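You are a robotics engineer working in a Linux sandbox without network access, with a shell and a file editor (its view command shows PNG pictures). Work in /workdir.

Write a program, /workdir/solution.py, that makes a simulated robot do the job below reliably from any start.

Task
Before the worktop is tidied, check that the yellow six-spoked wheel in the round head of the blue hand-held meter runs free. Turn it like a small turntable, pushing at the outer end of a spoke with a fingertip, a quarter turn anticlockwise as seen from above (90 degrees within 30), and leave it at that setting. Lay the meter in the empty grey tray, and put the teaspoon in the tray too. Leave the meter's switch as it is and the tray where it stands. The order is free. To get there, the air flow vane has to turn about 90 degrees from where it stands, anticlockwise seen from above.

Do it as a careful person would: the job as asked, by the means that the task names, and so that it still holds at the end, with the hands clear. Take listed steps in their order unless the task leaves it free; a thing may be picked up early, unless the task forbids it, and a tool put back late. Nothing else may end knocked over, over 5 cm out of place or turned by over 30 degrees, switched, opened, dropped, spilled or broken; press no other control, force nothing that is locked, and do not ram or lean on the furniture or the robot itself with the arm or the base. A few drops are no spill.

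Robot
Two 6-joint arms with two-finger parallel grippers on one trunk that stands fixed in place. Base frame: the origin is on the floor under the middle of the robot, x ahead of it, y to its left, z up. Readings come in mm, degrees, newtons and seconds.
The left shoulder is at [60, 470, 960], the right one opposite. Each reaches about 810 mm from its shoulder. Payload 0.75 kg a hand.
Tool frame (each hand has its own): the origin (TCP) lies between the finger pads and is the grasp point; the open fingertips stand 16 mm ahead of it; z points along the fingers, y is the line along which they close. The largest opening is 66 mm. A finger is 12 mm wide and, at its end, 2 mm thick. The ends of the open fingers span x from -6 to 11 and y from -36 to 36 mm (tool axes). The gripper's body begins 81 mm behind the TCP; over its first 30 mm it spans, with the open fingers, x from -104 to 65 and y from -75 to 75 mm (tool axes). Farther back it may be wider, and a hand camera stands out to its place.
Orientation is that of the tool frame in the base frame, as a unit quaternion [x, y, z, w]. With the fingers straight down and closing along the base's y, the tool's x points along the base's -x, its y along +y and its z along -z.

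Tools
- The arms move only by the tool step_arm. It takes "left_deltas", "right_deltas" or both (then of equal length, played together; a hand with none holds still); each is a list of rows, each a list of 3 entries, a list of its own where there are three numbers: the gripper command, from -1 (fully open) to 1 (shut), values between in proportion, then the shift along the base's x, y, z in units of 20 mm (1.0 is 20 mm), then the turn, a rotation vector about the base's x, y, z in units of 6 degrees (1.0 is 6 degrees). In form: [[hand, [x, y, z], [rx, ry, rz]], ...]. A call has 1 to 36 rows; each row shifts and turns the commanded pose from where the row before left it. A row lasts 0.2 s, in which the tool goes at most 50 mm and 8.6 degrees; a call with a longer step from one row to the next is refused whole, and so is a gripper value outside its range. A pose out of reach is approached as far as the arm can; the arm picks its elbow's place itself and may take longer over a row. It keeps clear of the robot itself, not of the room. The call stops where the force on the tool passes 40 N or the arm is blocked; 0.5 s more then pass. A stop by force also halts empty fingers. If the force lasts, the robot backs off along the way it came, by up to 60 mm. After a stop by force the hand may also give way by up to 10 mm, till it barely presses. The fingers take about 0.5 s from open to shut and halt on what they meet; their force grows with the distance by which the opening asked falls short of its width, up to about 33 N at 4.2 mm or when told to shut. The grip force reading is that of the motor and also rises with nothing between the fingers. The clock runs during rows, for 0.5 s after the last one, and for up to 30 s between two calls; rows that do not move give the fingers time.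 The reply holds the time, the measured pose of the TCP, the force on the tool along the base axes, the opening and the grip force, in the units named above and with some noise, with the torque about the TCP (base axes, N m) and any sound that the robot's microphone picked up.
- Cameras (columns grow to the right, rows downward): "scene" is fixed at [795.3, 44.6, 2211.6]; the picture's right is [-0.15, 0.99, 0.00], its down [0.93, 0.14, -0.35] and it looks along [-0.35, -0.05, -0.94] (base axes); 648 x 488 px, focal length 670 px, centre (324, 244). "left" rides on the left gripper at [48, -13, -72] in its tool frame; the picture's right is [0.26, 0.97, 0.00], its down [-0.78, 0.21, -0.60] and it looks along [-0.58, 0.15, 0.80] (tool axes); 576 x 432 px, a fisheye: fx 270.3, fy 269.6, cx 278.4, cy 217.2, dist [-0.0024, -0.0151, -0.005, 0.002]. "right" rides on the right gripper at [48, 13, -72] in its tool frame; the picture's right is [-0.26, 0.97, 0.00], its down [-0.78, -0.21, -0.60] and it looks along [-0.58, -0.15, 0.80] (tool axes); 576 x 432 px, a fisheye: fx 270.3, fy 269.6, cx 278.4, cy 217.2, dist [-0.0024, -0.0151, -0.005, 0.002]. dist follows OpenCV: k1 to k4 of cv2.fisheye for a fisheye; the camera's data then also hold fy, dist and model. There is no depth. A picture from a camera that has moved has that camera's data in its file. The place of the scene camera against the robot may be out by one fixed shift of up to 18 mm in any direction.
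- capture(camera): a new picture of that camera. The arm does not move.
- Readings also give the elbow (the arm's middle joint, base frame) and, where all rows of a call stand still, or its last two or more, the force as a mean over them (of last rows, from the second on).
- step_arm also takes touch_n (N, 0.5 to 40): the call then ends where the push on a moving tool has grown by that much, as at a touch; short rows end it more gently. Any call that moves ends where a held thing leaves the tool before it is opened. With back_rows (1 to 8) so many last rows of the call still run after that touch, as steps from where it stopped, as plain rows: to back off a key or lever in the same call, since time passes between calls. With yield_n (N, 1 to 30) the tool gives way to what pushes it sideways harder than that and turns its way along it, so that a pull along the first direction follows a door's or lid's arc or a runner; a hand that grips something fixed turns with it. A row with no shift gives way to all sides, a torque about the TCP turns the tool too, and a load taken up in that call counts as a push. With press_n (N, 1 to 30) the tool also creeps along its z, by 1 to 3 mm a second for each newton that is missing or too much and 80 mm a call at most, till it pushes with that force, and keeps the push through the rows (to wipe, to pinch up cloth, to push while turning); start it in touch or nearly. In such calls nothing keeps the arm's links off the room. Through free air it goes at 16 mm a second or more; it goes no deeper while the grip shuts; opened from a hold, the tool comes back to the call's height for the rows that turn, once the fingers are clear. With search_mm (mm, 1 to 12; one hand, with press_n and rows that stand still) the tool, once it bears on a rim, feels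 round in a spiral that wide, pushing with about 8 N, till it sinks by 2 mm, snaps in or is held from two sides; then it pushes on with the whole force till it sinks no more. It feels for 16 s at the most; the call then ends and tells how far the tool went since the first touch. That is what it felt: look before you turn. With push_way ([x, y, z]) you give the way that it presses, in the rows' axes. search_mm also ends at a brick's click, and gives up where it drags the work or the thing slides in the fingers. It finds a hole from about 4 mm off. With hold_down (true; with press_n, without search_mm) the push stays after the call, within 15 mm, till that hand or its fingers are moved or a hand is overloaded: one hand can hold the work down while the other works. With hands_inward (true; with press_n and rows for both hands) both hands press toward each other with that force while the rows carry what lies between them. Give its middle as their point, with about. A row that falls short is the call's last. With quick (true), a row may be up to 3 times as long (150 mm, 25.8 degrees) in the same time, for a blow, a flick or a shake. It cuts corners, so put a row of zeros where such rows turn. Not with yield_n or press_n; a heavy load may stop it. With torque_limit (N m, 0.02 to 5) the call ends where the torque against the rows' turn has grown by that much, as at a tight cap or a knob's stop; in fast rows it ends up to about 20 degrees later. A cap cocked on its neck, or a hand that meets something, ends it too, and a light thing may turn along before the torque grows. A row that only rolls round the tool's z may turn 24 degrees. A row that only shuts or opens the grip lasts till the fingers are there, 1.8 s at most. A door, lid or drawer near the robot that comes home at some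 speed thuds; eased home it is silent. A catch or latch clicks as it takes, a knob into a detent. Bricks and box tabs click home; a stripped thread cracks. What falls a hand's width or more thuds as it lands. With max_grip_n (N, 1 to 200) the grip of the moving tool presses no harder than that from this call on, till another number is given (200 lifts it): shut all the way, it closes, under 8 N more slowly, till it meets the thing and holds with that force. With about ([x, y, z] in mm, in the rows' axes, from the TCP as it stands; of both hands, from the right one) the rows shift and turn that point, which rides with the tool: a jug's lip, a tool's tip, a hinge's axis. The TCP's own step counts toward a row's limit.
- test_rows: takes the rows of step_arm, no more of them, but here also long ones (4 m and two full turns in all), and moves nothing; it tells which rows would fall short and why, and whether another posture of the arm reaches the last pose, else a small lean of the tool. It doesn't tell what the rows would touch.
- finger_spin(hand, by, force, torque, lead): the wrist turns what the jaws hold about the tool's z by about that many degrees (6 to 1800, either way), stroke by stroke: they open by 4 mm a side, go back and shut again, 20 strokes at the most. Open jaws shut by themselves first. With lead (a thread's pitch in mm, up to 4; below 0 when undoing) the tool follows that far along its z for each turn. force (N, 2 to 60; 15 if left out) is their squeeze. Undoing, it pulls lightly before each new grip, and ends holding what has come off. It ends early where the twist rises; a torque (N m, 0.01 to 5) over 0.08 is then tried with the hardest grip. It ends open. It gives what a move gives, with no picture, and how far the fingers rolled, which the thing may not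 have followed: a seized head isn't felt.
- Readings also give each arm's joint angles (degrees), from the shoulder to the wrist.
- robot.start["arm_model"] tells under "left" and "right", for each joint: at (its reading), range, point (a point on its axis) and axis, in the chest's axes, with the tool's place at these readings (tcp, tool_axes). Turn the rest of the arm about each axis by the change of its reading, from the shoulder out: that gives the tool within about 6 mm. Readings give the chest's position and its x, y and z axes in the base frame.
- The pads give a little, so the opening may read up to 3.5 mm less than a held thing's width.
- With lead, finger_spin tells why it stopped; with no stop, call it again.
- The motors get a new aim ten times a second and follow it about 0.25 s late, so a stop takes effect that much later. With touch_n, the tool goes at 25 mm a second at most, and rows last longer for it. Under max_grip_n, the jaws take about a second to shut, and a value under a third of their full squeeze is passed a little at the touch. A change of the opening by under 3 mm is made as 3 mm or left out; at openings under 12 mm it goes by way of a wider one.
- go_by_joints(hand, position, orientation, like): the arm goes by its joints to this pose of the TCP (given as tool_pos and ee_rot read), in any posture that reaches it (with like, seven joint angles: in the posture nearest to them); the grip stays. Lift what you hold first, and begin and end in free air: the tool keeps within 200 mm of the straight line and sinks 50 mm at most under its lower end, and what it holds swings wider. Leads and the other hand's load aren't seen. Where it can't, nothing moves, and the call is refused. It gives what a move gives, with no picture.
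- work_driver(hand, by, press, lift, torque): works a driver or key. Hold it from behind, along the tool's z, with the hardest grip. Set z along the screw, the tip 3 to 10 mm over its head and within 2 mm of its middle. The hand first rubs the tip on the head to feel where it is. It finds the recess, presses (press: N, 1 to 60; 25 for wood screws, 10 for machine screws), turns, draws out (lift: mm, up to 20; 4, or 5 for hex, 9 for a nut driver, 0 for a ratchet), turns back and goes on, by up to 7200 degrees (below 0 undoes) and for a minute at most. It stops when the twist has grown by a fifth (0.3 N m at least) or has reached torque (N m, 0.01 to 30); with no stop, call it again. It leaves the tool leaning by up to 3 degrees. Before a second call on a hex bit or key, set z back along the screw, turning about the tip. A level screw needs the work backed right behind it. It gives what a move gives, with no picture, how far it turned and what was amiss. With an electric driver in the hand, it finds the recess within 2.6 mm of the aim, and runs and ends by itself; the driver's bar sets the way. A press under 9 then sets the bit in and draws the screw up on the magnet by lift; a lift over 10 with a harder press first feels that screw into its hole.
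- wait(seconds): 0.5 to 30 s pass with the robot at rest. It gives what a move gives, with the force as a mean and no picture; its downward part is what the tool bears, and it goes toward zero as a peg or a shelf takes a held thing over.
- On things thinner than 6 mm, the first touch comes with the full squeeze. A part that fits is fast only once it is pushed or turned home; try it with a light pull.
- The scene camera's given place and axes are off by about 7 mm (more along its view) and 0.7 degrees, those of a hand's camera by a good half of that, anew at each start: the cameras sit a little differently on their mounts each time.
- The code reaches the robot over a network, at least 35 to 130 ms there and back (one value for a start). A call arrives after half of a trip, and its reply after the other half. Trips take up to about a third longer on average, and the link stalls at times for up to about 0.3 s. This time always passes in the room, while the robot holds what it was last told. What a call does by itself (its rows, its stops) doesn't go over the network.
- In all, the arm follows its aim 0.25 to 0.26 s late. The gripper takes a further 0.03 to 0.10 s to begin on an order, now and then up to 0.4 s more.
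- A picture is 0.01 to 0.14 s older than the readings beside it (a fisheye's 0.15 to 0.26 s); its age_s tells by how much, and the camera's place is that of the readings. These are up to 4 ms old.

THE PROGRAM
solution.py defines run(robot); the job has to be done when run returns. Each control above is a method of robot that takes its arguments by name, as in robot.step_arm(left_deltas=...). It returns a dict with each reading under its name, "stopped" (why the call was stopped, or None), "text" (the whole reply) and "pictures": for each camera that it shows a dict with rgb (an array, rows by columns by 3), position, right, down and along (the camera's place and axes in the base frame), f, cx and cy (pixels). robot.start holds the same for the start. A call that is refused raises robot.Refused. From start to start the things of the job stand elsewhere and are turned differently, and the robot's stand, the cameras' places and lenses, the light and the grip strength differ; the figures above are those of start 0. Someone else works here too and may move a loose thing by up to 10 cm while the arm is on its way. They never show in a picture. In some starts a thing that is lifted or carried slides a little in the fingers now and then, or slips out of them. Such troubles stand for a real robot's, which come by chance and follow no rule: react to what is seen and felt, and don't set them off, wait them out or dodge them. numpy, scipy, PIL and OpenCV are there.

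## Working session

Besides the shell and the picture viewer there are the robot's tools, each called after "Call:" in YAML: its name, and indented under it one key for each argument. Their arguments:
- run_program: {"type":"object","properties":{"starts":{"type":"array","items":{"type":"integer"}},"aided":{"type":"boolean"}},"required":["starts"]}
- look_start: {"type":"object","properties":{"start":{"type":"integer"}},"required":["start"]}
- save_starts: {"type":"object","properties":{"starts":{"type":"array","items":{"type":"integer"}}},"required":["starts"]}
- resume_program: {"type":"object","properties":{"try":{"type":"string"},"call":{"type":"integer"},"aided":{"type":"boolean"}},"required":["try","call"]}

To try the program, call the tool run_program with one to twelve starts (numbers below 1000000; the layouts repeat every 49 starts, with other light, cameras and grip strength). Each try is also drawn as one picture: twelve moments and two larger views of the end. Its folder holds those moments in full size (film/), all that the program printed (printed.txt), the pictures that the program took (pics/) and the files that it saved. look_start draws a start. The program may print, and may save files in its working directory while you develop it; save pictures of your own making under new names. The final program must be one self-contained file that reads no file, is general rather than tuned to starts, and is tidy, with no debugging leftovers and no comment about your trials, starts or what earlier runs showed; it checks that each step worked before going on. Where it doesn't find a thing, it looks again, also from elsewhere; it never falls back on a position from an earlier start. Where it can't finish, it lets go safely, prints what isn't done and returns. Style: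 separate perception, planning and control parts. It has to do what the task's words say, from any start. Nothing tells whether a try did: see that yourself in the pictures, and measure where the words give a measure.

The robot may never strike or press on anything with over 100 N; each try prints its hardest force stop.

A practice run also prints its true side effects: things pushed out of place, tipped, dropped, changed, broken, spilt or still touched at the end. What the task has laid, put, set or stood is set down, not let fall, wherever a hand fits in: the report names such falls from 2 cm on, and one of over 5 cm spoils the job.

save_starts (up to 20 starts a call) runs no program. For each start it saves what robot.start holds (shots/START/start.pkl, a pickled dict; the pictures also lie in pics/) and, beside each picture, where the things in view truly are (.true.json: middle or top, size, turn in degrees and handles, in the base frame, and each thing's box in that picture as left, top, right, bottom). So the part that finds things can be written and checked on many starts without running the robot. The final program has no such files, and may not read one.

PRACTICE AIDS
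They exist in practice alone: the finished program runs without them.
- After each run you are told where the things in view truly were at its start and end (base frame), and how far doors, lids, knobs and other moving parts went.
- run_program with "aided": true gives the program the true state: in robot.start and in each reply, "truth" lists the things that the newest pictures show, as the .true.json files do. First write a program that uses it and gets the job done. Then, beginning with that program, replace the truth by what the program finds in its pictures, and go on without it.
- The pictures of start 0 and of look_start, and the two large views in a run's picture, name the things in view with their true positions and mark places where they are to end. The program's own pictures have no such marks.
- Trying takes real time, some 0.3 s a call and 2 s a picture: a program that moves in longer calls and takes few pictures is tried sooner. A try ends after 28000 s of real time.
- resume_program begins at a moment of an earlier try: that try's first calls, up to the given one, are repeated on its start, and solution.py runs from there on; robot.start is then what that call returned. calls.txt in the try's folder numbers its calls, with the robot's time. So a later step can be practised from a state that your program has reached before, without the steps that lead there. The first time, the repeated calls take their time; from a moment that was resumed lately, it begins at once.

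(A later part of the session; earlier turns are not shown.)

Call:
run_program:
  starts: [176,177,178,179,180,181,182,183,184,149,152,155]

```text
start 176: the program ran to its end; ended at 319 s after 202 calls; force stops 0; side effects: none; picture: runs/038_start176/film.png
truly, at the start (base frame, mm): air flow vane middle [521.0, 220.0, 925.0], turned to -0.0 degrees (shut 0.0, open 360.0); air flow meter middle [492.0, 166.0, 929.0], turned -27.0 degrees; door kit tray top [485.0, -110.0, 918.0], turned -180.0 degrees; teaspoon middle [434.0, -304.0, 922.0], turned -65.0 degrees; door kit tray middle [485.0, -110.0, 935.0], turned -180.0 degrees; air flow meter switch middle [465.0, 112.0, 956.0], turned to -0.0 degrees (shut 0.0, open 50.0); screw carton middle [700.0, 650.0, 942.0], turned -82.0 degrees; cabinet leg middle [680.0, 530.0, 955.0], turned -90.0 degrees; first panel cam middle [685.0, -320.0, 933.0], turned to 0.0 degrees (shut 0.0, open 180.0)
truly, at the end (base frame, mm): air flow vane middle [564.0, -133.0, 929.0], turned to 85.7 degrees (shut 0.0, open 360.0); air flow meter middle [503.0, -130.0, 933.0], turned -93.0 degrees; door kit tray top [485.0, -109.0, 918.0], turned -180.0 degrees; teaspoon middle [479.0, -60.0, 926.0], turned 2.0 degrees
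truly, parts that move: air flow vane turns from 0 (shut) to 360 (open) degrees: -0 at the start, -0.3 to 85.7 on the way, 85.7 at the end; air flow meter switch turns from 0 (shut) to 50 (open) degrees: -0 at the start, -0 to -0 on the way, -0 at the end; first panel cam turns from 0 (shut) to 180 (open) degrees: 0 at the start, 0 to 0 on the way, 0 at the end; driver battery release key turns from 0 (shut) to 14 (open) degrees: -0 at the start, -0 to -0 on the way, -0 at the end; cordless driver trigger slides from 0 (shut) to 7 (open) mm: -0 at the start, -0 to -0 on the way, -0 at the end; driver chuck turns from 0 (shut) to 360 (open) degrees: -0 at the start, -0 to -0 on the way, -0 at the end; first wood screw slides from 0 (shut) to 20 (open) mm: -0 at the start, -0 to -0 on the way, -0 at the end; second wood screw slides from 0 (shut) to 20 (open) mm: -0 at the start, -0 to -0 on the way, -0 at the end

start 177: the program ran to its end; ended at 318 s after 194 calls; force stops 0; side effects: none; picture: runs/038_start177/film.png
truly, at the start (base frame, mm): air flow vane middle [427.0, 144.0, 925.0], turned to -0.0 degrees (shut 0.0, open 360.0); air flow meter middle [451.0, 200.0, 929.0], turned 156.0 degrees; door kit tray top [413.0, -76.0, 918.0], turned 8.0 degrees; teaspoon middle [306.0, -261.0, 922.0], turned 103.0 degrees; door kit tray middle [413.0, -76.0, 935.0], turned 8.0 degrees; air flow meter switch middle [475.0, 255.0, 956.0], turned to -0.0 degrees (shut 0.0, open 50.0); second wood screw middle [600.0, 110.0, 973.0], slid to -0.0 (shut 0.0, open 20.0); fixing rail middle [600.0, 110.0, 938.0], turned -90.0 degrees; first wood screw middle [600.0, 210.0, 973.0], slid to -0.0 (shut 0.0, open 20.0); third wood screw middle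 [600.0, 10.0, 953.0], slid to 20.5 (shut 0.0, open 20.0); first panel cam middle [585.0, -220.0, 933.0], turned to 0.0 degrees (shut 0.0, open 180.0); oak knob middle [555.0, 310.0, 929.0], turned -90.0 degrees; first standing dowel middle [660.0, -160.0, 946.0], slid to 0.0 (shut 0.0, open 11.0); drawer side panel middle [620.0, -280.0, 924.0], turned -90.0 degrees
truly, at the end (base frame, mm): air flow vane middle [474.0, -49.0, 929.0], turned to 85.1 degrees (shut 0.0, open 360.0); air flow meter middle [414.0, -58.0, 933.0], turned -82.0 degrees; door kit tray top [413.0, -76.0, 918.0], turned 8.0 degrees; teaspoon middle [421.0, -119.0, 926.0], turned 7.0 degrees; moisture meter switch middle [597.0, -576.0, 956.0], turned to -0.0 degrees (shut 0.0, open 50.0); battery pack middle [608.0, 471.0, 951.0], turned -85.0 degrees; moisture meter middle [637.0, -581.0, 929.0], turned -98.0 degrees; driver battery release key middle [611.0, 413.0, 951.0], turned to -0.0 degrees (shut 0.0, open 14.0)
truly, parts that move: air flow vane turns from 0 (shut) to 360 (open) degrees: -0 at the start, -0 to 85.6 on the way, 85.1 at the end; air flow meter switch turns from 0 (shut) to 50 (open) degrees: -0 at the start, -0 to -0 on the way, -0 at the end; second wood screw slides from 0 (shut) to 20 (open) mm: -0 at the start, -0 to -0 on the way, -0 at the end; first wood screw slides from 0 (shut) to 20 (open) mm: -0 at the start, -0 to -0 on the way, -0 at the end; third wood screw slides from 0 (shut) to 20 (open) mm: 20.5 at the start, 20.5 to 20.5 on the way, 20.5 at the end; first panel cam turns from 0 (shut) to 180 (open) degrees: 0 at the start, 0 to 0 on the way, 0 at the end; first standing dowel slides from 0 (shut) to 11 (open) mm: 0 at the start, 0 to 0 on the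 way, 0 at the end; moisture meter switch turns from 0 (shut) to 50 (open) degrees: -0 at the start, -0 to -0 on the way, -0 at the end

start 178: the program ran to its end; ended at 285 s after 171 calls; force stops 0; side effects: none; picture: runs/038_start178/film.png
truly, at the start (base frame, mm): air flow vane middle [505.0, 158.0, 925.0], turned to -0.0 degrees (shut 0.0, open 360.0); air flow meter middle [448.0, 136.0, 929.0], turned -68.0 degrees; door kit tray top [408.0, -75.0, 918.0], turned -19.0 degrees; teaspoon middle [358.0, -283.0, 922.0], turned -32.0 degrees; door kit tray middle [408.0, -75.0, 935.0], turned -19.0 degrees; air flow meter switch middle [392.0, 114.0, 956.0], turned to -0.0 degrees (shut 0.0, open 50.0); cabinet leg middle [630.0, 630.0, 955.0], turned -90.0 degrees; first panel cam middle [635.0, -220.0, 933.0], turned to 0.0 degrees (shut 0.0, open 180.0); screw carton middle [650.0, 750.0, 942.0], turned -82.0 degrees
truly, at the end (base frame, mm): air flow vane middle [476.0, -82.0, 929.0], turned to 88.1 degrees (shut 0.0, open 360.0); air flow meter middle [418.0, -61.0, 933.0], turned -110.0 degrees; door kit tray top [408.0, -75.0, 918.0], turned -19.0 degrees; teaspoon middle [397.0, -114.0, 926.0], turned -18.0 degrees; cabinet leg middle [630.0, 630.0, 955.0], turned -90.0 degrees; moisture meter switch middle [647.0, -576.0, 956.0], turned to -0.0 degrees (shut 0.0, open 50.0)
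truly, parts that move: air flow vane turns from 0 (shut) to 360 (open) degrees: -0 at the start, -2.5 to 88.1 on the way, 88.1 at the end; air flow meter switch turns from 0 (shut) to 50 (open) degrees: -0 at the start, -0 to -0 on the way, -0 at the end; first panel cam turns from 0 (shut) to 180 (open) degrees: 0 at the start, 0 to 0 on the way, 0 at the end; first wood screw slides from 0 (shut) to 20 (open) mm: -0 at the start, -0 to -0 on the way, -0 at the end; second wood screw slides from 0 (shut) to 20 (open) mm: -0 at the start, -0 to -0 on the way, -0 at the end; first standing dowel slides from 0 (shut) to 11 (open) mm: 0 at the start, 0 to 0 on the way, 0 at the end; driver battery release key turns from 0 (shut) to 14 (open) degrees: -0 at the start, -0 to -0 on the way, -0 at the end; cordless driver trigger slides from 0 (shut) to 7 (open) mm: -0 at the start, -0 to -0 on the way, -0 at the end

start 179: the program ran to its end; ended at 265 s after 165 calls; force stops 0; side effects: none; picture: runs/038_start179/film.png
truly, at the start (base frame, mm): air flow vane middle [296.0, 324.0, 925.0], turned to -0.0 degrees (shut 0.0, open 360.0); air flow meter middle [346.0, 289.0, 929.0], turned 55.0 degrees; door kit tray top [390.0, 79.0, 918.0], turned 15.0 degrees; teaspoon middle [384.0, -223.0, 922.0], turned -20.0 degrees; air flow meter switch middle [396.0, 255.0, 956.0], turned to -0.0 degrees (shut 0.0, open 50.0); door kit tray middle [390.0, 79.0, 935.0], turned 15.0 degrees; second wood screw middle [600.0, 160.0, 973.0], slid to -0.0 (shut 0.0, open 20.0); first wood screw middle [600.0, 260.0, 973.0], slid to -0.0 (shut 0.0, open 20.0); fixing rail middle [600.0, 160.0, 938.0], turned -90.0 degrees; oak knob middle [555.0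, 360.0, 929.0], turned -90.0 degrees; moisture meter switch middle [597.0, -525.0, 956.0], turned to -0.0 degrees (shut 0.0, open 50.0); second panel cam middle [585.0, -290.0, 933.0], turned to 0.0 degrees (shut 0.0, open 180.0); moisture meter middle [638.0, -531.0, 929.0], turned -98.0 degrees; second standing dowel middle [660.0, -350.0, 946.0], slid to 0.0 (shut 0.0, open 11.0); driver battery release key middle [611.0, 464.0, 951.0], turned to -0.0 degrees (shut 0.0, open 14.0); cross screwdriver middle [700.0, 140.0, 929.0], turned -87.0 degrees
truly, at the end (base frame, mm): air flow vane middle [328.0, 88.0, 929.0], turned to 88.7 degrees (shut 0.0, open 360.0); air flow meter middle [387.0, 104.0, 933.0], turned 105.0 degrees; door kit tray top [390.0, 79.0, 918.0], turned 15.0 degrees; teaspoon middle [403.0, 45.0, 926.0], turned 15.0 degrees; moisture meter switch middle [597.0, -525.0, 956.0], turned to -0.0 degrees (shut 0.0, open 50.0); oak knob middle [555.0, 360.0, 929.0], turned -90.0 degrees; moisture meter middle [638.0, -531.0, 929.0], turned -98.0 degrees
truly, parts that move: air flow vane turns from 0 (shut) to 360 (open) degrees: -0 at the start, -0 to 88.7 on the way, 88.7 at the end; air flow meter switch turns from 0 (shut) to 50 (open) degrees: -0 at the start, -0 to -0 on the way, -0 at the end; second wood screw slides from 0 (shut) to 20 (open) mm: -0 at the start, -0 to -0 on the way, -0 at the end; first wood screw slides from 0 (shut) to 20 (open) mm: -0 at the start, -0 to -0 on the way, -0 at the end; moisture meter switch turns from 0 (shut) to 50 (open) degrees: -0 at the start, -0 to -0 on the way, -0 at the end; second panel cam turns from 0 (shut) to 180 (open) degrees: 0 at the start, 0 to 0 on the way, 0 at the end; second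 standing dowel slides from 0 (shut) to 11 (open) mm: 0 at the start, 0 to 0 on the way, 0 at the end; driver battery release key turns from 0 (shut) to 14 (open) degrees: -0 at the start, -0 to -0 on the way, -0 at the end
Trouble: stopped in row 6 (left hand): the held thing left the tool; the commanded pose is now the measured one.

start 180: the program ran to its end; ended at 441 s after 262 calls; force stops 0; side effects: none; picture: runs/038_start180/film.png
truly, at the start (base frame, mm): air flow vane middle [465.0, 307.0, 925.0], turned to -0.0 degrees (shut 0.0, open 360.0); air flow meter middle [495.0, 253.0, 929.0], turned 29.0 degrees; door kit tray top [433.0, 51.0, 918.0], turned 1.0 degrees; teaspoon middle [371.0, -286.0, 922.0], turned -128.0 degrees; door kit tray middle [433.0, 51.0, 935.0], turned 1.0 degrees; air flow meter switch middle [524.0, 201.0, 956.0], turned to -0.0 degrees (shut 0.0, open 50.0); oak knob middle [605.0, 310.0, 929.0], turned -90.0 degrees; first wood screw middle [650.0, 210.0, 973.0], slid to -0.0 (shut 0.0, open 20.0); second wood screw middle [650.0, 110.0, 973.0], slid to -0.0 (shut 0.0, open 20.0); fixing rail middle [650.0, 110.0, 938.0], turned -90.0 degrees; first panel cam middle [635.0, -220.0, 933.0], turned to 0.0 degrees (shut 0.0, open 180.0)
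truly, at the end (base frame, mm): air flow vane middle [374.0, 74.0, 929.0], turned to 96.6 degrees (shut 0.0, open 360.0); air flow meter middle [435.0, 74.0, 933.0], turned 91.0 degrees; door kit tray top [433.0, 51.0, 918.0], turned 1.0 degrees; teaspoon middle [415.0, 24.0, 926.0], turned 4.0 degrees; cabinet leg middle [630.0, 630.0, 955.0], turned -90.0 degrees; moisture meter switch middle [647.0, -575.0, 956.0], turned to -0.0 degrees (shut 0.0, open 50.0)
truly, parts that move: air flow vane turns from 0 (shut) to 360 (open) degrees: -0 at the start, -1 to 96.6 on the way, 96.6 at the end; air flow meter switch turns from 0 (shut) to 50 (open) degrees: -0 at the start, -0 to -0 on the way, -0 at the end; first wood screw slides from 0 (shut) to 20 (open) mm: -0 at the start, -0 to -0 on the way, -0 at the end; second wood screw slides from 0 (shut) to 20 (open) mm: -0 at the start, -0 to -0 on the way, -0 at the end; first panel cam turns from 0 (shut) to 180 (open) degrees: 0 at the start, 0 to 0 on the way, 0 at the end; driver battery release key turns from 0 (shut) to 14 (open) degrees: -0 at the start, -0 to -0 on the way, -0 at the end; cordless driver trigger slides from 0 (shut) to 7 (open) mm: -0 at the start, -0 to -0 on the way, -0 at the end; driver chuck turns from 0 (shut) to 360 (open) degrees: -0 at the start, -0 to -0 on the way, -0 at the end
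Trouble: stopped in row 7 (left hand): the held thing left the tool; the commanded pose is now the measured one.
Trouble: stopped in row 6 (left hand): the held thing left the tool; the commanded pose is now the measured one.
Trouble: stopped in row 6 (right hand): the held thing left the tool; the commanded pose is now the measured one.
Trouble: stopped in row 6 (right hand): the held thing left the tool; the commanded pose is now the measured one.

start 181: the program ran to its end; ended at 316 s after 192 calls; force stops 0; side effects: none; picture: runs/038_start181/film.png
truly, at the start (base frame, mm): air flow vane middle [438.0, 135.0, 925.0], turned to -0.0 degrees (shut 0.0, open 360.0); air flow meter middle [450.0, 196.0, 929.0], turned 169.0 degrees; door kit tray top [348.0, -150.0, 918.0], turned 177.0 degrees; teaspoon middle [406.0, -420.0, 922.0], turned 166.0 degrees; door kit tray middle [348.0, -150.0, 935.0], turned 177.0 degrees; air flow meter switch middle [462.0, 255.0, 956.0], turned to -0.0 degrees (shut 0.0, open 50.0); first panel cam middle [585.0, -270.0, 933.0], turned to 0.0 degrees (shut 0.0, open 180.0); second wood screw middle [600.0, 60.0, 973.0], slid to -0.0 (shut 0.0, open 20.0); first wood screw middle [600.0, 160.0, 973.0], slid to -0.0 (shut 0.0, open 20.0); oak knob middle [555.0, 260.0, 929.0], turned -90.0 degrees; fixing rail middle [600.0, 60.0, 938.0], turned -90.0 degrees; first standing dowel middle [660.0, -210.0, 946.0], slid to 0.0 (shut 0.0, open 11.0); second panel cam middle [585.0, -390.0, 933.0], turned to 0.0 degrees (shut 0.0, open 180.0); drawer side panel middle [620.0, -330.0, 924.0], turned -90.0 degrees
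truly, at the end (base frame, mm): air flow vane middle [288.0, -166.0, 929.0], turned to 96.7 degrees (shut 0.0, open 360.0); air flow meter middle [349.0, -169.0, 933.0], turned 87.0 degrees; door kit tray top [348.0, -150.0, 918.0], turned 177.0 degrees; teaspoon middle [347.0, -109.0, 926.0], turned 176.0 degrees; moisture meter switch middle [597.0, -626.0, 956.0], turned to -0.0 degrees (shut 0.0, open 50.0); battery pack middle [608.0, 421.0, 951.0], turned -85.0 degrees; second panel cam middle [585.0, -390.0, 933.0], turned to 0.0 degrees (shut 0.0, open 180.0); moisture meter middle [637.0, -631.0, 929.0], turned -98.0 degrees
truly, parts that move: air flow vane turns from 0 (shut) to 360 (open) degrees: -0 at the start, -0 to 96.7 on the way, 96.7 at the end; air flow meter switch turns from 0 (shut) to 50 (open) degrees: -0 at the start, -0 to -0 on the way, -0 at the end; first panel cam turns from 0 (shut) to 180 (open) degrees: 0 at the start, 0 to 0 on the way, 0 at the end; second wood screw slides from 0 (shut) to 20 (open) mm: -0 at the start, -0 to -0 on the way, -0 at the end; first wood screw slides from 0 (shut) to 20 (open) mm: -0 at the start, -0 to -0 on the way, -0 at the end; first standing dowel slides from 0 (shut) to 11 (open) mm: 0 at the start, 0 to 0 on the way, 0 at the end; second panel cam turns from 0 (shut) to 180 (open) degrees: 0 at the start, 0 to 0 on the way, 0 at the end; moisture meter switch turns from 0 (shut) to 50 (open) degrees: -0 at the start, -0 to -0 on the way, -0 at the end

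start 182: the program ran to its end; ended at 231 s after 147 calls; force stops 0; side effects: none; picture: runs/038_start182/film.png
truly, at the start (base frame, mm): air flow vane middle [350.0, 191.0, 925.0], turned to -0.0 degrees (shut 0.0, open 360.0); air flow meter middle [344.0, 130.0, 929.0], turned -6.0 degrees; door kit tray top [404.0, -87.0, 918.0], turned -88.0 degrees; teaspoon middle [444.0, -287.0, 922.0], turned 134.0 degrees; air flow meter switch middle [338.0, 71.0, 956.0], turned to -0.0 degrees (shut 0.0, open 50.0); door kit tray middle [404.0, -87.0, 935.0], turned -88.0 degrees; second wood screw middle [600.0, 60.0, 973.0], slid to -0.0 (shut 0.0, open 20.0); first wood screw middle [600.0, 160.0, 973.0], slid to -0.0 (shut 0.0, open 20.0); fixing rail middle [600.0, 60.0, 938.0], turned -90.0 degrees; oak knob middle [555.0, 260.0, 929.0], turned -90.0 degrees; first panel cam middle [585.0, -270.0, 933.0], turned to 0.0 degrees (shut 0.0, open 180.0); first standing dowel middle [660.0, -210.0, 946.0], slid to 0.0 (shut 0.0, open 11.0)
truly, at the end (base frame, mm): air flow vane middle [383.0, -30.0, 929.0], turned to 95.0 degrees (shut 0.0, open 360.0); air flow meter middle [385.0, -91.0, 933.0], turned 2.0 degrees; door kit tray top [404.0, -87.0, 918.0], turned -88.0 degrees; teaspoon middle [446.0, -79.0, 926.0], turned 91.0 degrees; moisture meter switch middle [597.0, -626.0, 956.0], turned to -0.0 degrees (shut 0.0, open 50.0); second panel cam middle [585.0, -390.0, 933.0], turned to 0.0 degrees (shut 0.0, open 180.0); moisture meter middle [637.0, -631.0, 929.0], turned -98.0 degrees
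truly, parts that move: air flow vane turns from 0 (shut) to 360 (open) degrees: -0 at the start, -3.1 to 95 on the way, 95 at the end; air flow meter switch turns from 0 (shut) to 50 (open) degrees: -0 at the start, -0 to -0 on the way, -0 at the end; second wood screw slides from 0 (shut) to 20 (open) mm: -0 at the start, -0 to -0 on the way, -0 at the end; first wood screw slides from 0 (shut) to 20 (open) mm: -0 at the start, -0 to -0 on the way, -0 at the end; first panel cam turns from 0 (shut) to 180 (open) degrees: 0 at the start, 0 to 0 on the way, 0 at the end; first standing dowel slides from 0 (shut) to 11 (open) mm: 0 at the start, 0 to 0 on the way, 0 at the end; moisture meter switch turns from 0 (shut) to 50 (open) degrees: -0 at the start, -0 to -0 on the way, -0 at the end; second panel cam turns from 0 (shut) to 180 (open) degrees: 0 at the start, 0 to 0 on the way, 0 at the end

start 183: the program ran to its end; ended at 260 s after 162 calls; force stops 0; side effects: none; picture: runs/038_start183/film.png
truly, at the start (base frame, mm): air flow vane middle [316.0, 394.0, 925.0], turned to -0.0 degrees (shut 0.0, open 360.0); air flow meter middle [309.0, 333.0, 929.0], turned -7.0 degrees; door kit tray top [354.0, -32.0, 918.0], turned 162.0 degrees; teaspoon middle [451.0, -304.0, 922.0], turned -57.0 degrees; air flow meter switch middle [301.0, 274.0, 956.0], turned to -0.0 degrees (shut 0.0, open 50.0); door kit tray middle [354.0, -32.0, 935.0], turned 162.0 degrees; first wood screw middle [600.0, 210.0, 973.0], slid to -0.0 (shut 0.0, open 20.0); oak knob middle [555.0, 310.0, 929.0], turned -90.0 degrees; second wood screw middle [600.0, 110.0, 973.0], slid to -0.0 (shut 0.0, open 20.0); fixing rail middle [600.0, 110.0, 938.0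], turned -90.0 degrees; first panel cam middle [585.0, -220.0, 933.0], turned to 0.0 degrees (shut 0.0, open 180.0); driver battery release key middle [611.0, 413.0, 951.0], turned to -0.0 degrees (shut 0.0, open 14.0); first standing dowel middle [660.0, -160.0, 946.0], slid to 0.0 (shut 0.0, open 11.0); cross screwdriver middle [700.0, 90.0, 929.0], turned -87.0 degrees; battery pack middle [608.0, 471.0, 951.0], turned -85.0 degrees
truly, at the end (base frame, mm): air flow vane middle [423.0, -33.0, 929.0], turned to 103.0 degrees (shut 0.0, open 360.0); air flow meter middle [365.0, -14.0, 933.0], turned -108.0 degrees; door kit tray top [354.0, -32.0, 918.0], turned 162.0 degrees; teaspoon middle [341.0, -80.0, 926.0], turned 180.0 degrees; moisture meter switch middle [597.0, -576.0, 956.0], turned to -0.0 degrees (shut 0.0, open 50.0); battery pack middle [608.0, 471.0, 951.0], turned -85.0 degrees; moisture meter middle [637.0, -581.0, 929.0], turned -98.0 degrees; driver battery release key middle [611.0, 413.0, 951.0], turned to -0.0 degrees (shut 0.0, open 14.0)
truly, parts that move: air flow vane turns from 0 (shut) to 360 (open) degrees: -0 at the start, -0.2 to 103 on the way, 103 at the end; air flow meter switch turns from 0 (shut) to 50 (open) degrees: -0 at the start, -0 to -0 on the way, -0 at the end; first wood screw slides from 0 (shut) to 20 (open) mm: -0 at the start, -0 to -0 on the way, -0 at the end; second wood screw slides from 0 (shut) to 20 (open) mm: -0 at the start, -0 to -0 on the way, -0 at the end; first panel cam turns from 0 (shut) to 180 (open) degrees: 0 at the start, 0 to 0 on the way, 0 at the end; driver battery release key turns from 0 (shut) to 14 (open) degrees: -0 at the start, -0 to -0 on the way, -0 at the end; first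 standing dowel slides from 0 (shut) to 11 (open) mm: 0 at the start, 0 to 0 on the way, 0 at the end; moisture meter switch turns from 0 (shut) to 50 (open) degrees: -0 at the start, -0 to -0 on the way, -0 at the end
Trouble: the teaspoon was lost from sight.

start 184: the program ran to its end; ended at 260 s after 173 calls; force stops 0; side effects: none; picture: runs/038_start184/film.png
truly, at the start (base frame, mm): air flow vane middle [473.0, 242.0, 925.0], turned to -0.0 degrees (shut 0.0, open 360.0); air flow meter middle [503.0, 295.0, 929.0], turned 151.0 degrees; door kit tray top [453.0, 7.0, 918.0], turned 125.0 degrees; teaspoon middle [498.0, -297.0, 922.0], turned -110.0 degrees; door kit tray middle [453.0, 7.0, 935.0], turned 125.0 degrees; cabinet leg middle [630.0, 630.0, 955.0], turned -90.0 degrees; screw carton middle [650.0, 750.0, 942.0], turned -82.0 degrees; first panel cam middle [635.0, -220.0, 933.0], turned to 0.0 degrees (shut 0.0, open 180.0)
truly, at the end (base frame, mm): air flow vane middle [432.0, 63.0, 929.0], turned to 95.6 degrees (shut 0.0, open 360.0); air flow meter middle [468.0, 13.0, 933.0], turned 35.0 degrees; door kit tray top [450.0, 5.0, 918.0], turned 125.0 degrees; teaspoon middle [425.0, -32.0, 926.0], turned 128.0 degrees; moisture meter switch middle [647.0, -576.0, 956.0], turned to -0.0 degrees (shut 0.0, open 50.0)
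truly, parts that move: air flow vane turns from 0 (shut) to 360 (open) degrees: -0 at the start, -0 to 95.6 on the way, 95.6 at the end; first panel cam turns from 0 (shut) to 180 (open) degrees: 0 at the start, 0 to 0 on the way, 0 at the end; air flow meter switch turns from 0 (shut) to 50 (open) degrees: -0 at the start, -0 to -0 on the way, -0 at the end; moisture meter switch turns from 0 (shut) to 50 (open) degrees: -0 at the start, -0 to -0 on the way, -0 at the end; driver battery release key turns from 0 (shut) to 14 (open) degrees: -0 at the start, -0 to -0 on the way, -0 at the end; second wood screw slides from 0 (shut) to 20 (open) mm: -0 at the start, -0 to -0 on the way, -0 at the end; cordless driver trigger slides from 0 (shut) to 7 (open) mm: -0 at the start, -0 to -0 on the way, -0 at the end; first wood screw slides from 0 (shut) to 20 (open) mm: -0 at the start, -0 to -0 on the way, -0 at the end
Trouble: the teaspoon was lost from sight.

start 149: the program ran to its end; ended at 218 s after 142 calls; force stops 0; side effects: none; picture: runs/038_start149/film.png
truly, at the start (base frame, mm): air flow vane middle [351.0, 248.0, 925.0], turned to -0.0 degrees (shut 0.0, open 360.0); air flow meter middle [408.0, 270.0, 929.0], turned 110.0 degrees; door kit tray top [397.0, 4.0, 918.0], turned 81.0 degrees; teaspoon middle [346.0, -301.0, 922.0], turned 31.0 degrees; door kit tray middle [397.0, 4.0, 935.0], turned 81.0 degrees; air flow meter switch middle [464.0, 290.0, 956.0], turned to -0.0 degrees (shut 0.0, open 50.0); first wood screw middle [600.0, 210.0, 973.0], slid to -0.0 (shut 0.0, open 20.0); oak knob middle [555.0, 310.0, 929.0], turned -90.0 degrees; second wood screw middle [600.0, 110.0, 973.0], slid to -0.0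 (shut 0.0, open 20.0); fixing rail middle [600.0, 110.0, 938.0], turned -90.0 degrees; first panel cam middle [585.0, -220.0, 933.0], turned to 0.0 degrees (shut 0.0, open 180.0); first standing dowel middle [660.0, -160.0, 946.0], slid to 0.0 (shut 0.0, open 11.0); driver battery release key middle [611.0, 413.0, 951.0], turned to -0.0 degrees (shut 0.0, open 14.0)
truly, at the end (base frame, mm): air flow vane middle [364.0, -48.0, 929.0], turned to 89.9 degrees (shut 0.0, open 360.0); air flow meter middle [376.0, 12.0, 933.0], turned 169.0 degrees; door kit tray top [397.0, 4.0, 918.0], turned 81.0 degrees; teaspoon middle [433.0, 1.0, 926.0], turned 80.0 degrees; moisture meter switch middle [597.0, -576.0, 956.0], turned to -0.0 degrees (shut 0.0, open 50.0); battery pack middle [608.0, 471.0, 951.0], turned -85.0 degrees; moisture meter middle [637.0, -581.0, 929.0], turned -98.0 degrees; second panel cam middle [585.0, -340.0, 933.0], turned to 0.0 degrees (shut 0.0, open 180.0)
truly, parts that move: air flow vane turns from 0 (shut) to 360 (open) degrees: -0 at the start, -0 to 89.9 on the way, 89.9 at the end; air flow meter switch turns from 0 (shut) to 50 (open) degrees: -0 at the start, -0 to -0 on the way, -0 at the end; first wood screw slides from 0 (shut) to 20 (open) mm: -0 at the start, -0 to -0 on the way, -0 at the end; second wood screw slides from 0 (shut) to 20 (open) mm: -0 at the start, -0 to -0 on the way, -0 at the end; first panel cam turns from 0 (shut) to 180 (open) degrees: 0 at the start, 0 to 0 on the way, 0 at the end; first standing dowel slides from 0 (shut) to 11 (open) mm: 0 at the start, 0 to 0 on the way, 0 at the end; driver battery release key turns from 0 (shut) to 14 (open) degrees: -0 at the start, -0 to -0 on the way,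 -0 at the end; moisture meter switch turns from 0 (shut) to 50 (open) degrees: -0 at the start, -0 to -0 on the way, -0 at the end

start 152: the program ran to its end; ended at 243 s after 148 calls; force stops 0; side effects: none; picture: runs/038_start152/film.png
truly, at the start (base frame, mm): air flow vane middle [366.0, 236.0, 925.0], turned to -0.0 degrees (shut 0.0, open 360.0); air flow meter middle [388.0, 179.0, 929.0], turned 21.0 degrees; door kit tray top [390.0, -51.0, 918.0], turned 93.0 degrees; teaspoon middle [465.0, -245.0, 922.0], turned 15.0 degrees; door kit tray middle [390.0, -51.0, 935.0], turned 93.0 degrees; air flow meter switch middle [410.0, 123.0, 956.0], turned to -0.0 degrees (shut 0.0, open 50.0); third wood screw middle [650.0, 10.0, 953.0], slid to 20.5 (shut 0.0, open 20.0); second wood screw middle [650.0, 110.0, 973.0], slid to -0.0 (shut 0.0, open 20.0); first panel cam middle [635.0, -220.0, 933.0], turned to 0.0 degrees (shut 0.0, open 180.0); first wood screw middle [650.0, 210.0, 973.0], slid to -0.0 (shut 0.0, open 20.0); fixing rail middle [650.0, 110.0, 938.0], turned -90.0 degrees; oak knob middle [605.0, 310.0, 929.0], turned -90.0 degrees
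truly, at the end (base frame, mm): air flow vane middle [374.0, 10.0, 929.0], turned to 83.3 degrees (shut 0.0, open 360.0); air flow meter middle [378.0, -51.0, 933.0], turned 4.0 degrees; door kit tray top [390.0, -50.0, 918.0], turned 93.0 degrees; teaspoon middle [435.0, -52.0, 926.0], turned 92.0 degrees; moisture meter switch middle [647.0, -576.0, 956.0], turned to -0.0 degrees (shut 0.0, open 50.0)
truly, parts that move: air flow vane turns from 0 (shut) to 360 (open) degrees: -0 at the start, -1.1 to 84.5 on the way, 83.3 at the end; air flow meter switch turns from 0 (shut) to 50 (open) degrees: -0 at the start, -0 to -0 on the way, -0 at the end; third wood screw slides from 0 (shut) to 20 (open) mm: 20.5 at the start, 20.5 to 20.5 on the way, 20.5 at the end; second wood screw slides from 0 (shut) to 20 (open) mm: -0 at the start, -0 to -0 on the way, -0 at the end; first panel cam turns from 0 (shut) to 180 (open) degrees: 0 at the start, 0 to 0 on the way, 0 at the end; first wood screw slides from 0 (shut) to 20 (open) mm: -0 at the start, -0 to -0 on the way, -0 at the end; moisture meter switch turns from 0 (shut) to 50 (open) degrees: -0 at the start, -0 to -0 on the way, -0 at the end; driver battery release key turns from 0 (shut) to 14 (open) degrees: -0 at the start, -0 to -0 on the way, -0 at the end

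start 155: the program ran to its end; ended at 256 s after 155 calls; force stops 0; side effects: none; picture: runs/038_start155/film.png
truly, at the start (base frame, mm): air flow vane middle [328.0, 148.0, 925.0], turned to -0.0 degrees (shut 0.0, open 360.0); air flow meter middle [385.0, 170.0, 929.0], turned 111.0 degrees; door kit tray top [484.0, -71.0, 918.0], turned 96.0 degrees; teaspoon middle [453.0, -291.0, 922.0], turned 162.0 degrees; air flow meter switch middle [441.0, 192.0, 956.0], turned to -0.0 degrees (shut 0.0, open 50.0); door kit tray middle [484.0, -71.0, 935.0], turned 96.0 degrees; second wood screw middle [650.0, 110.0, 973.0], slid to -0.0 (shut 0.0, open 20.0); fixing rail middle [650.0, 110.0, 938.0], turned -90.0 degrees; first wood screw middle [650.0, 210.0, 973.0], slid to -0.0 (shut 0.0, open 20.0); third wood screw middle [650.0, 10.0, 953.0], slid to 20.5 (shut 0.0, open 20.0); oak knob middle [605.0, 310.0, 929.0], turned -90.0 degrees
truly, at the end (base frame, mm): air flow vane middle [471.0, -136.0, 929.0], turned to 96.5 degrees (shut 0.0, open 360.0); air flow meter middle [472.0, -75.0, 933.0], turned 179.0 degrees; door kit tray top [482.0, -71.0, 918.0], turned 96.0 degrees; teaspoon middle [534.0, -90.0, 926.0], turned -88.0 degrees; moisture meter switch middle [647.0, -576.0, 956.0], turned to -0.0 degrees (shut 0.0, open 50.0)
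truly, parts that move: air flow vane turns from 0 (shut) to 360 (open) degrees: -0 at the start, -0 to 96.5 on the way, 96.5 at the end; air flow meter switch turns from 0 (shut) to 50 (open) degrees: -0 at the start, -0 to -0 on the way, -0 at the end; second wood screw slides from 0 (shut) to 20 (open) mm: -0 at the start, -0 to -0 on the way, -0 at the end; first wood screw slides from 0 (shut) to 20 (open) mm: -0 at the start, -0 to -0 on the way, -0 at the end; third wood screw slides from 0 (shut) to 20 (open) mm: 20.5 at the start, 20.5 to 20.5 on the way, 20.5 at the end; driver battery release key turns from 0 (shut) to 14 (open) degrees: -0 at the start, -0 to -0 on the way, -0 at the end; first standing dowel slides from 0 (shut) to 11 (open) mm: 0 at the start, 0 to 0 on the way, 0 at the end; moisture meter switch turns from 0 (shut) to 50 (open) degrees: -0 at the start, -0 to -0 on the way, -0 at the end
```

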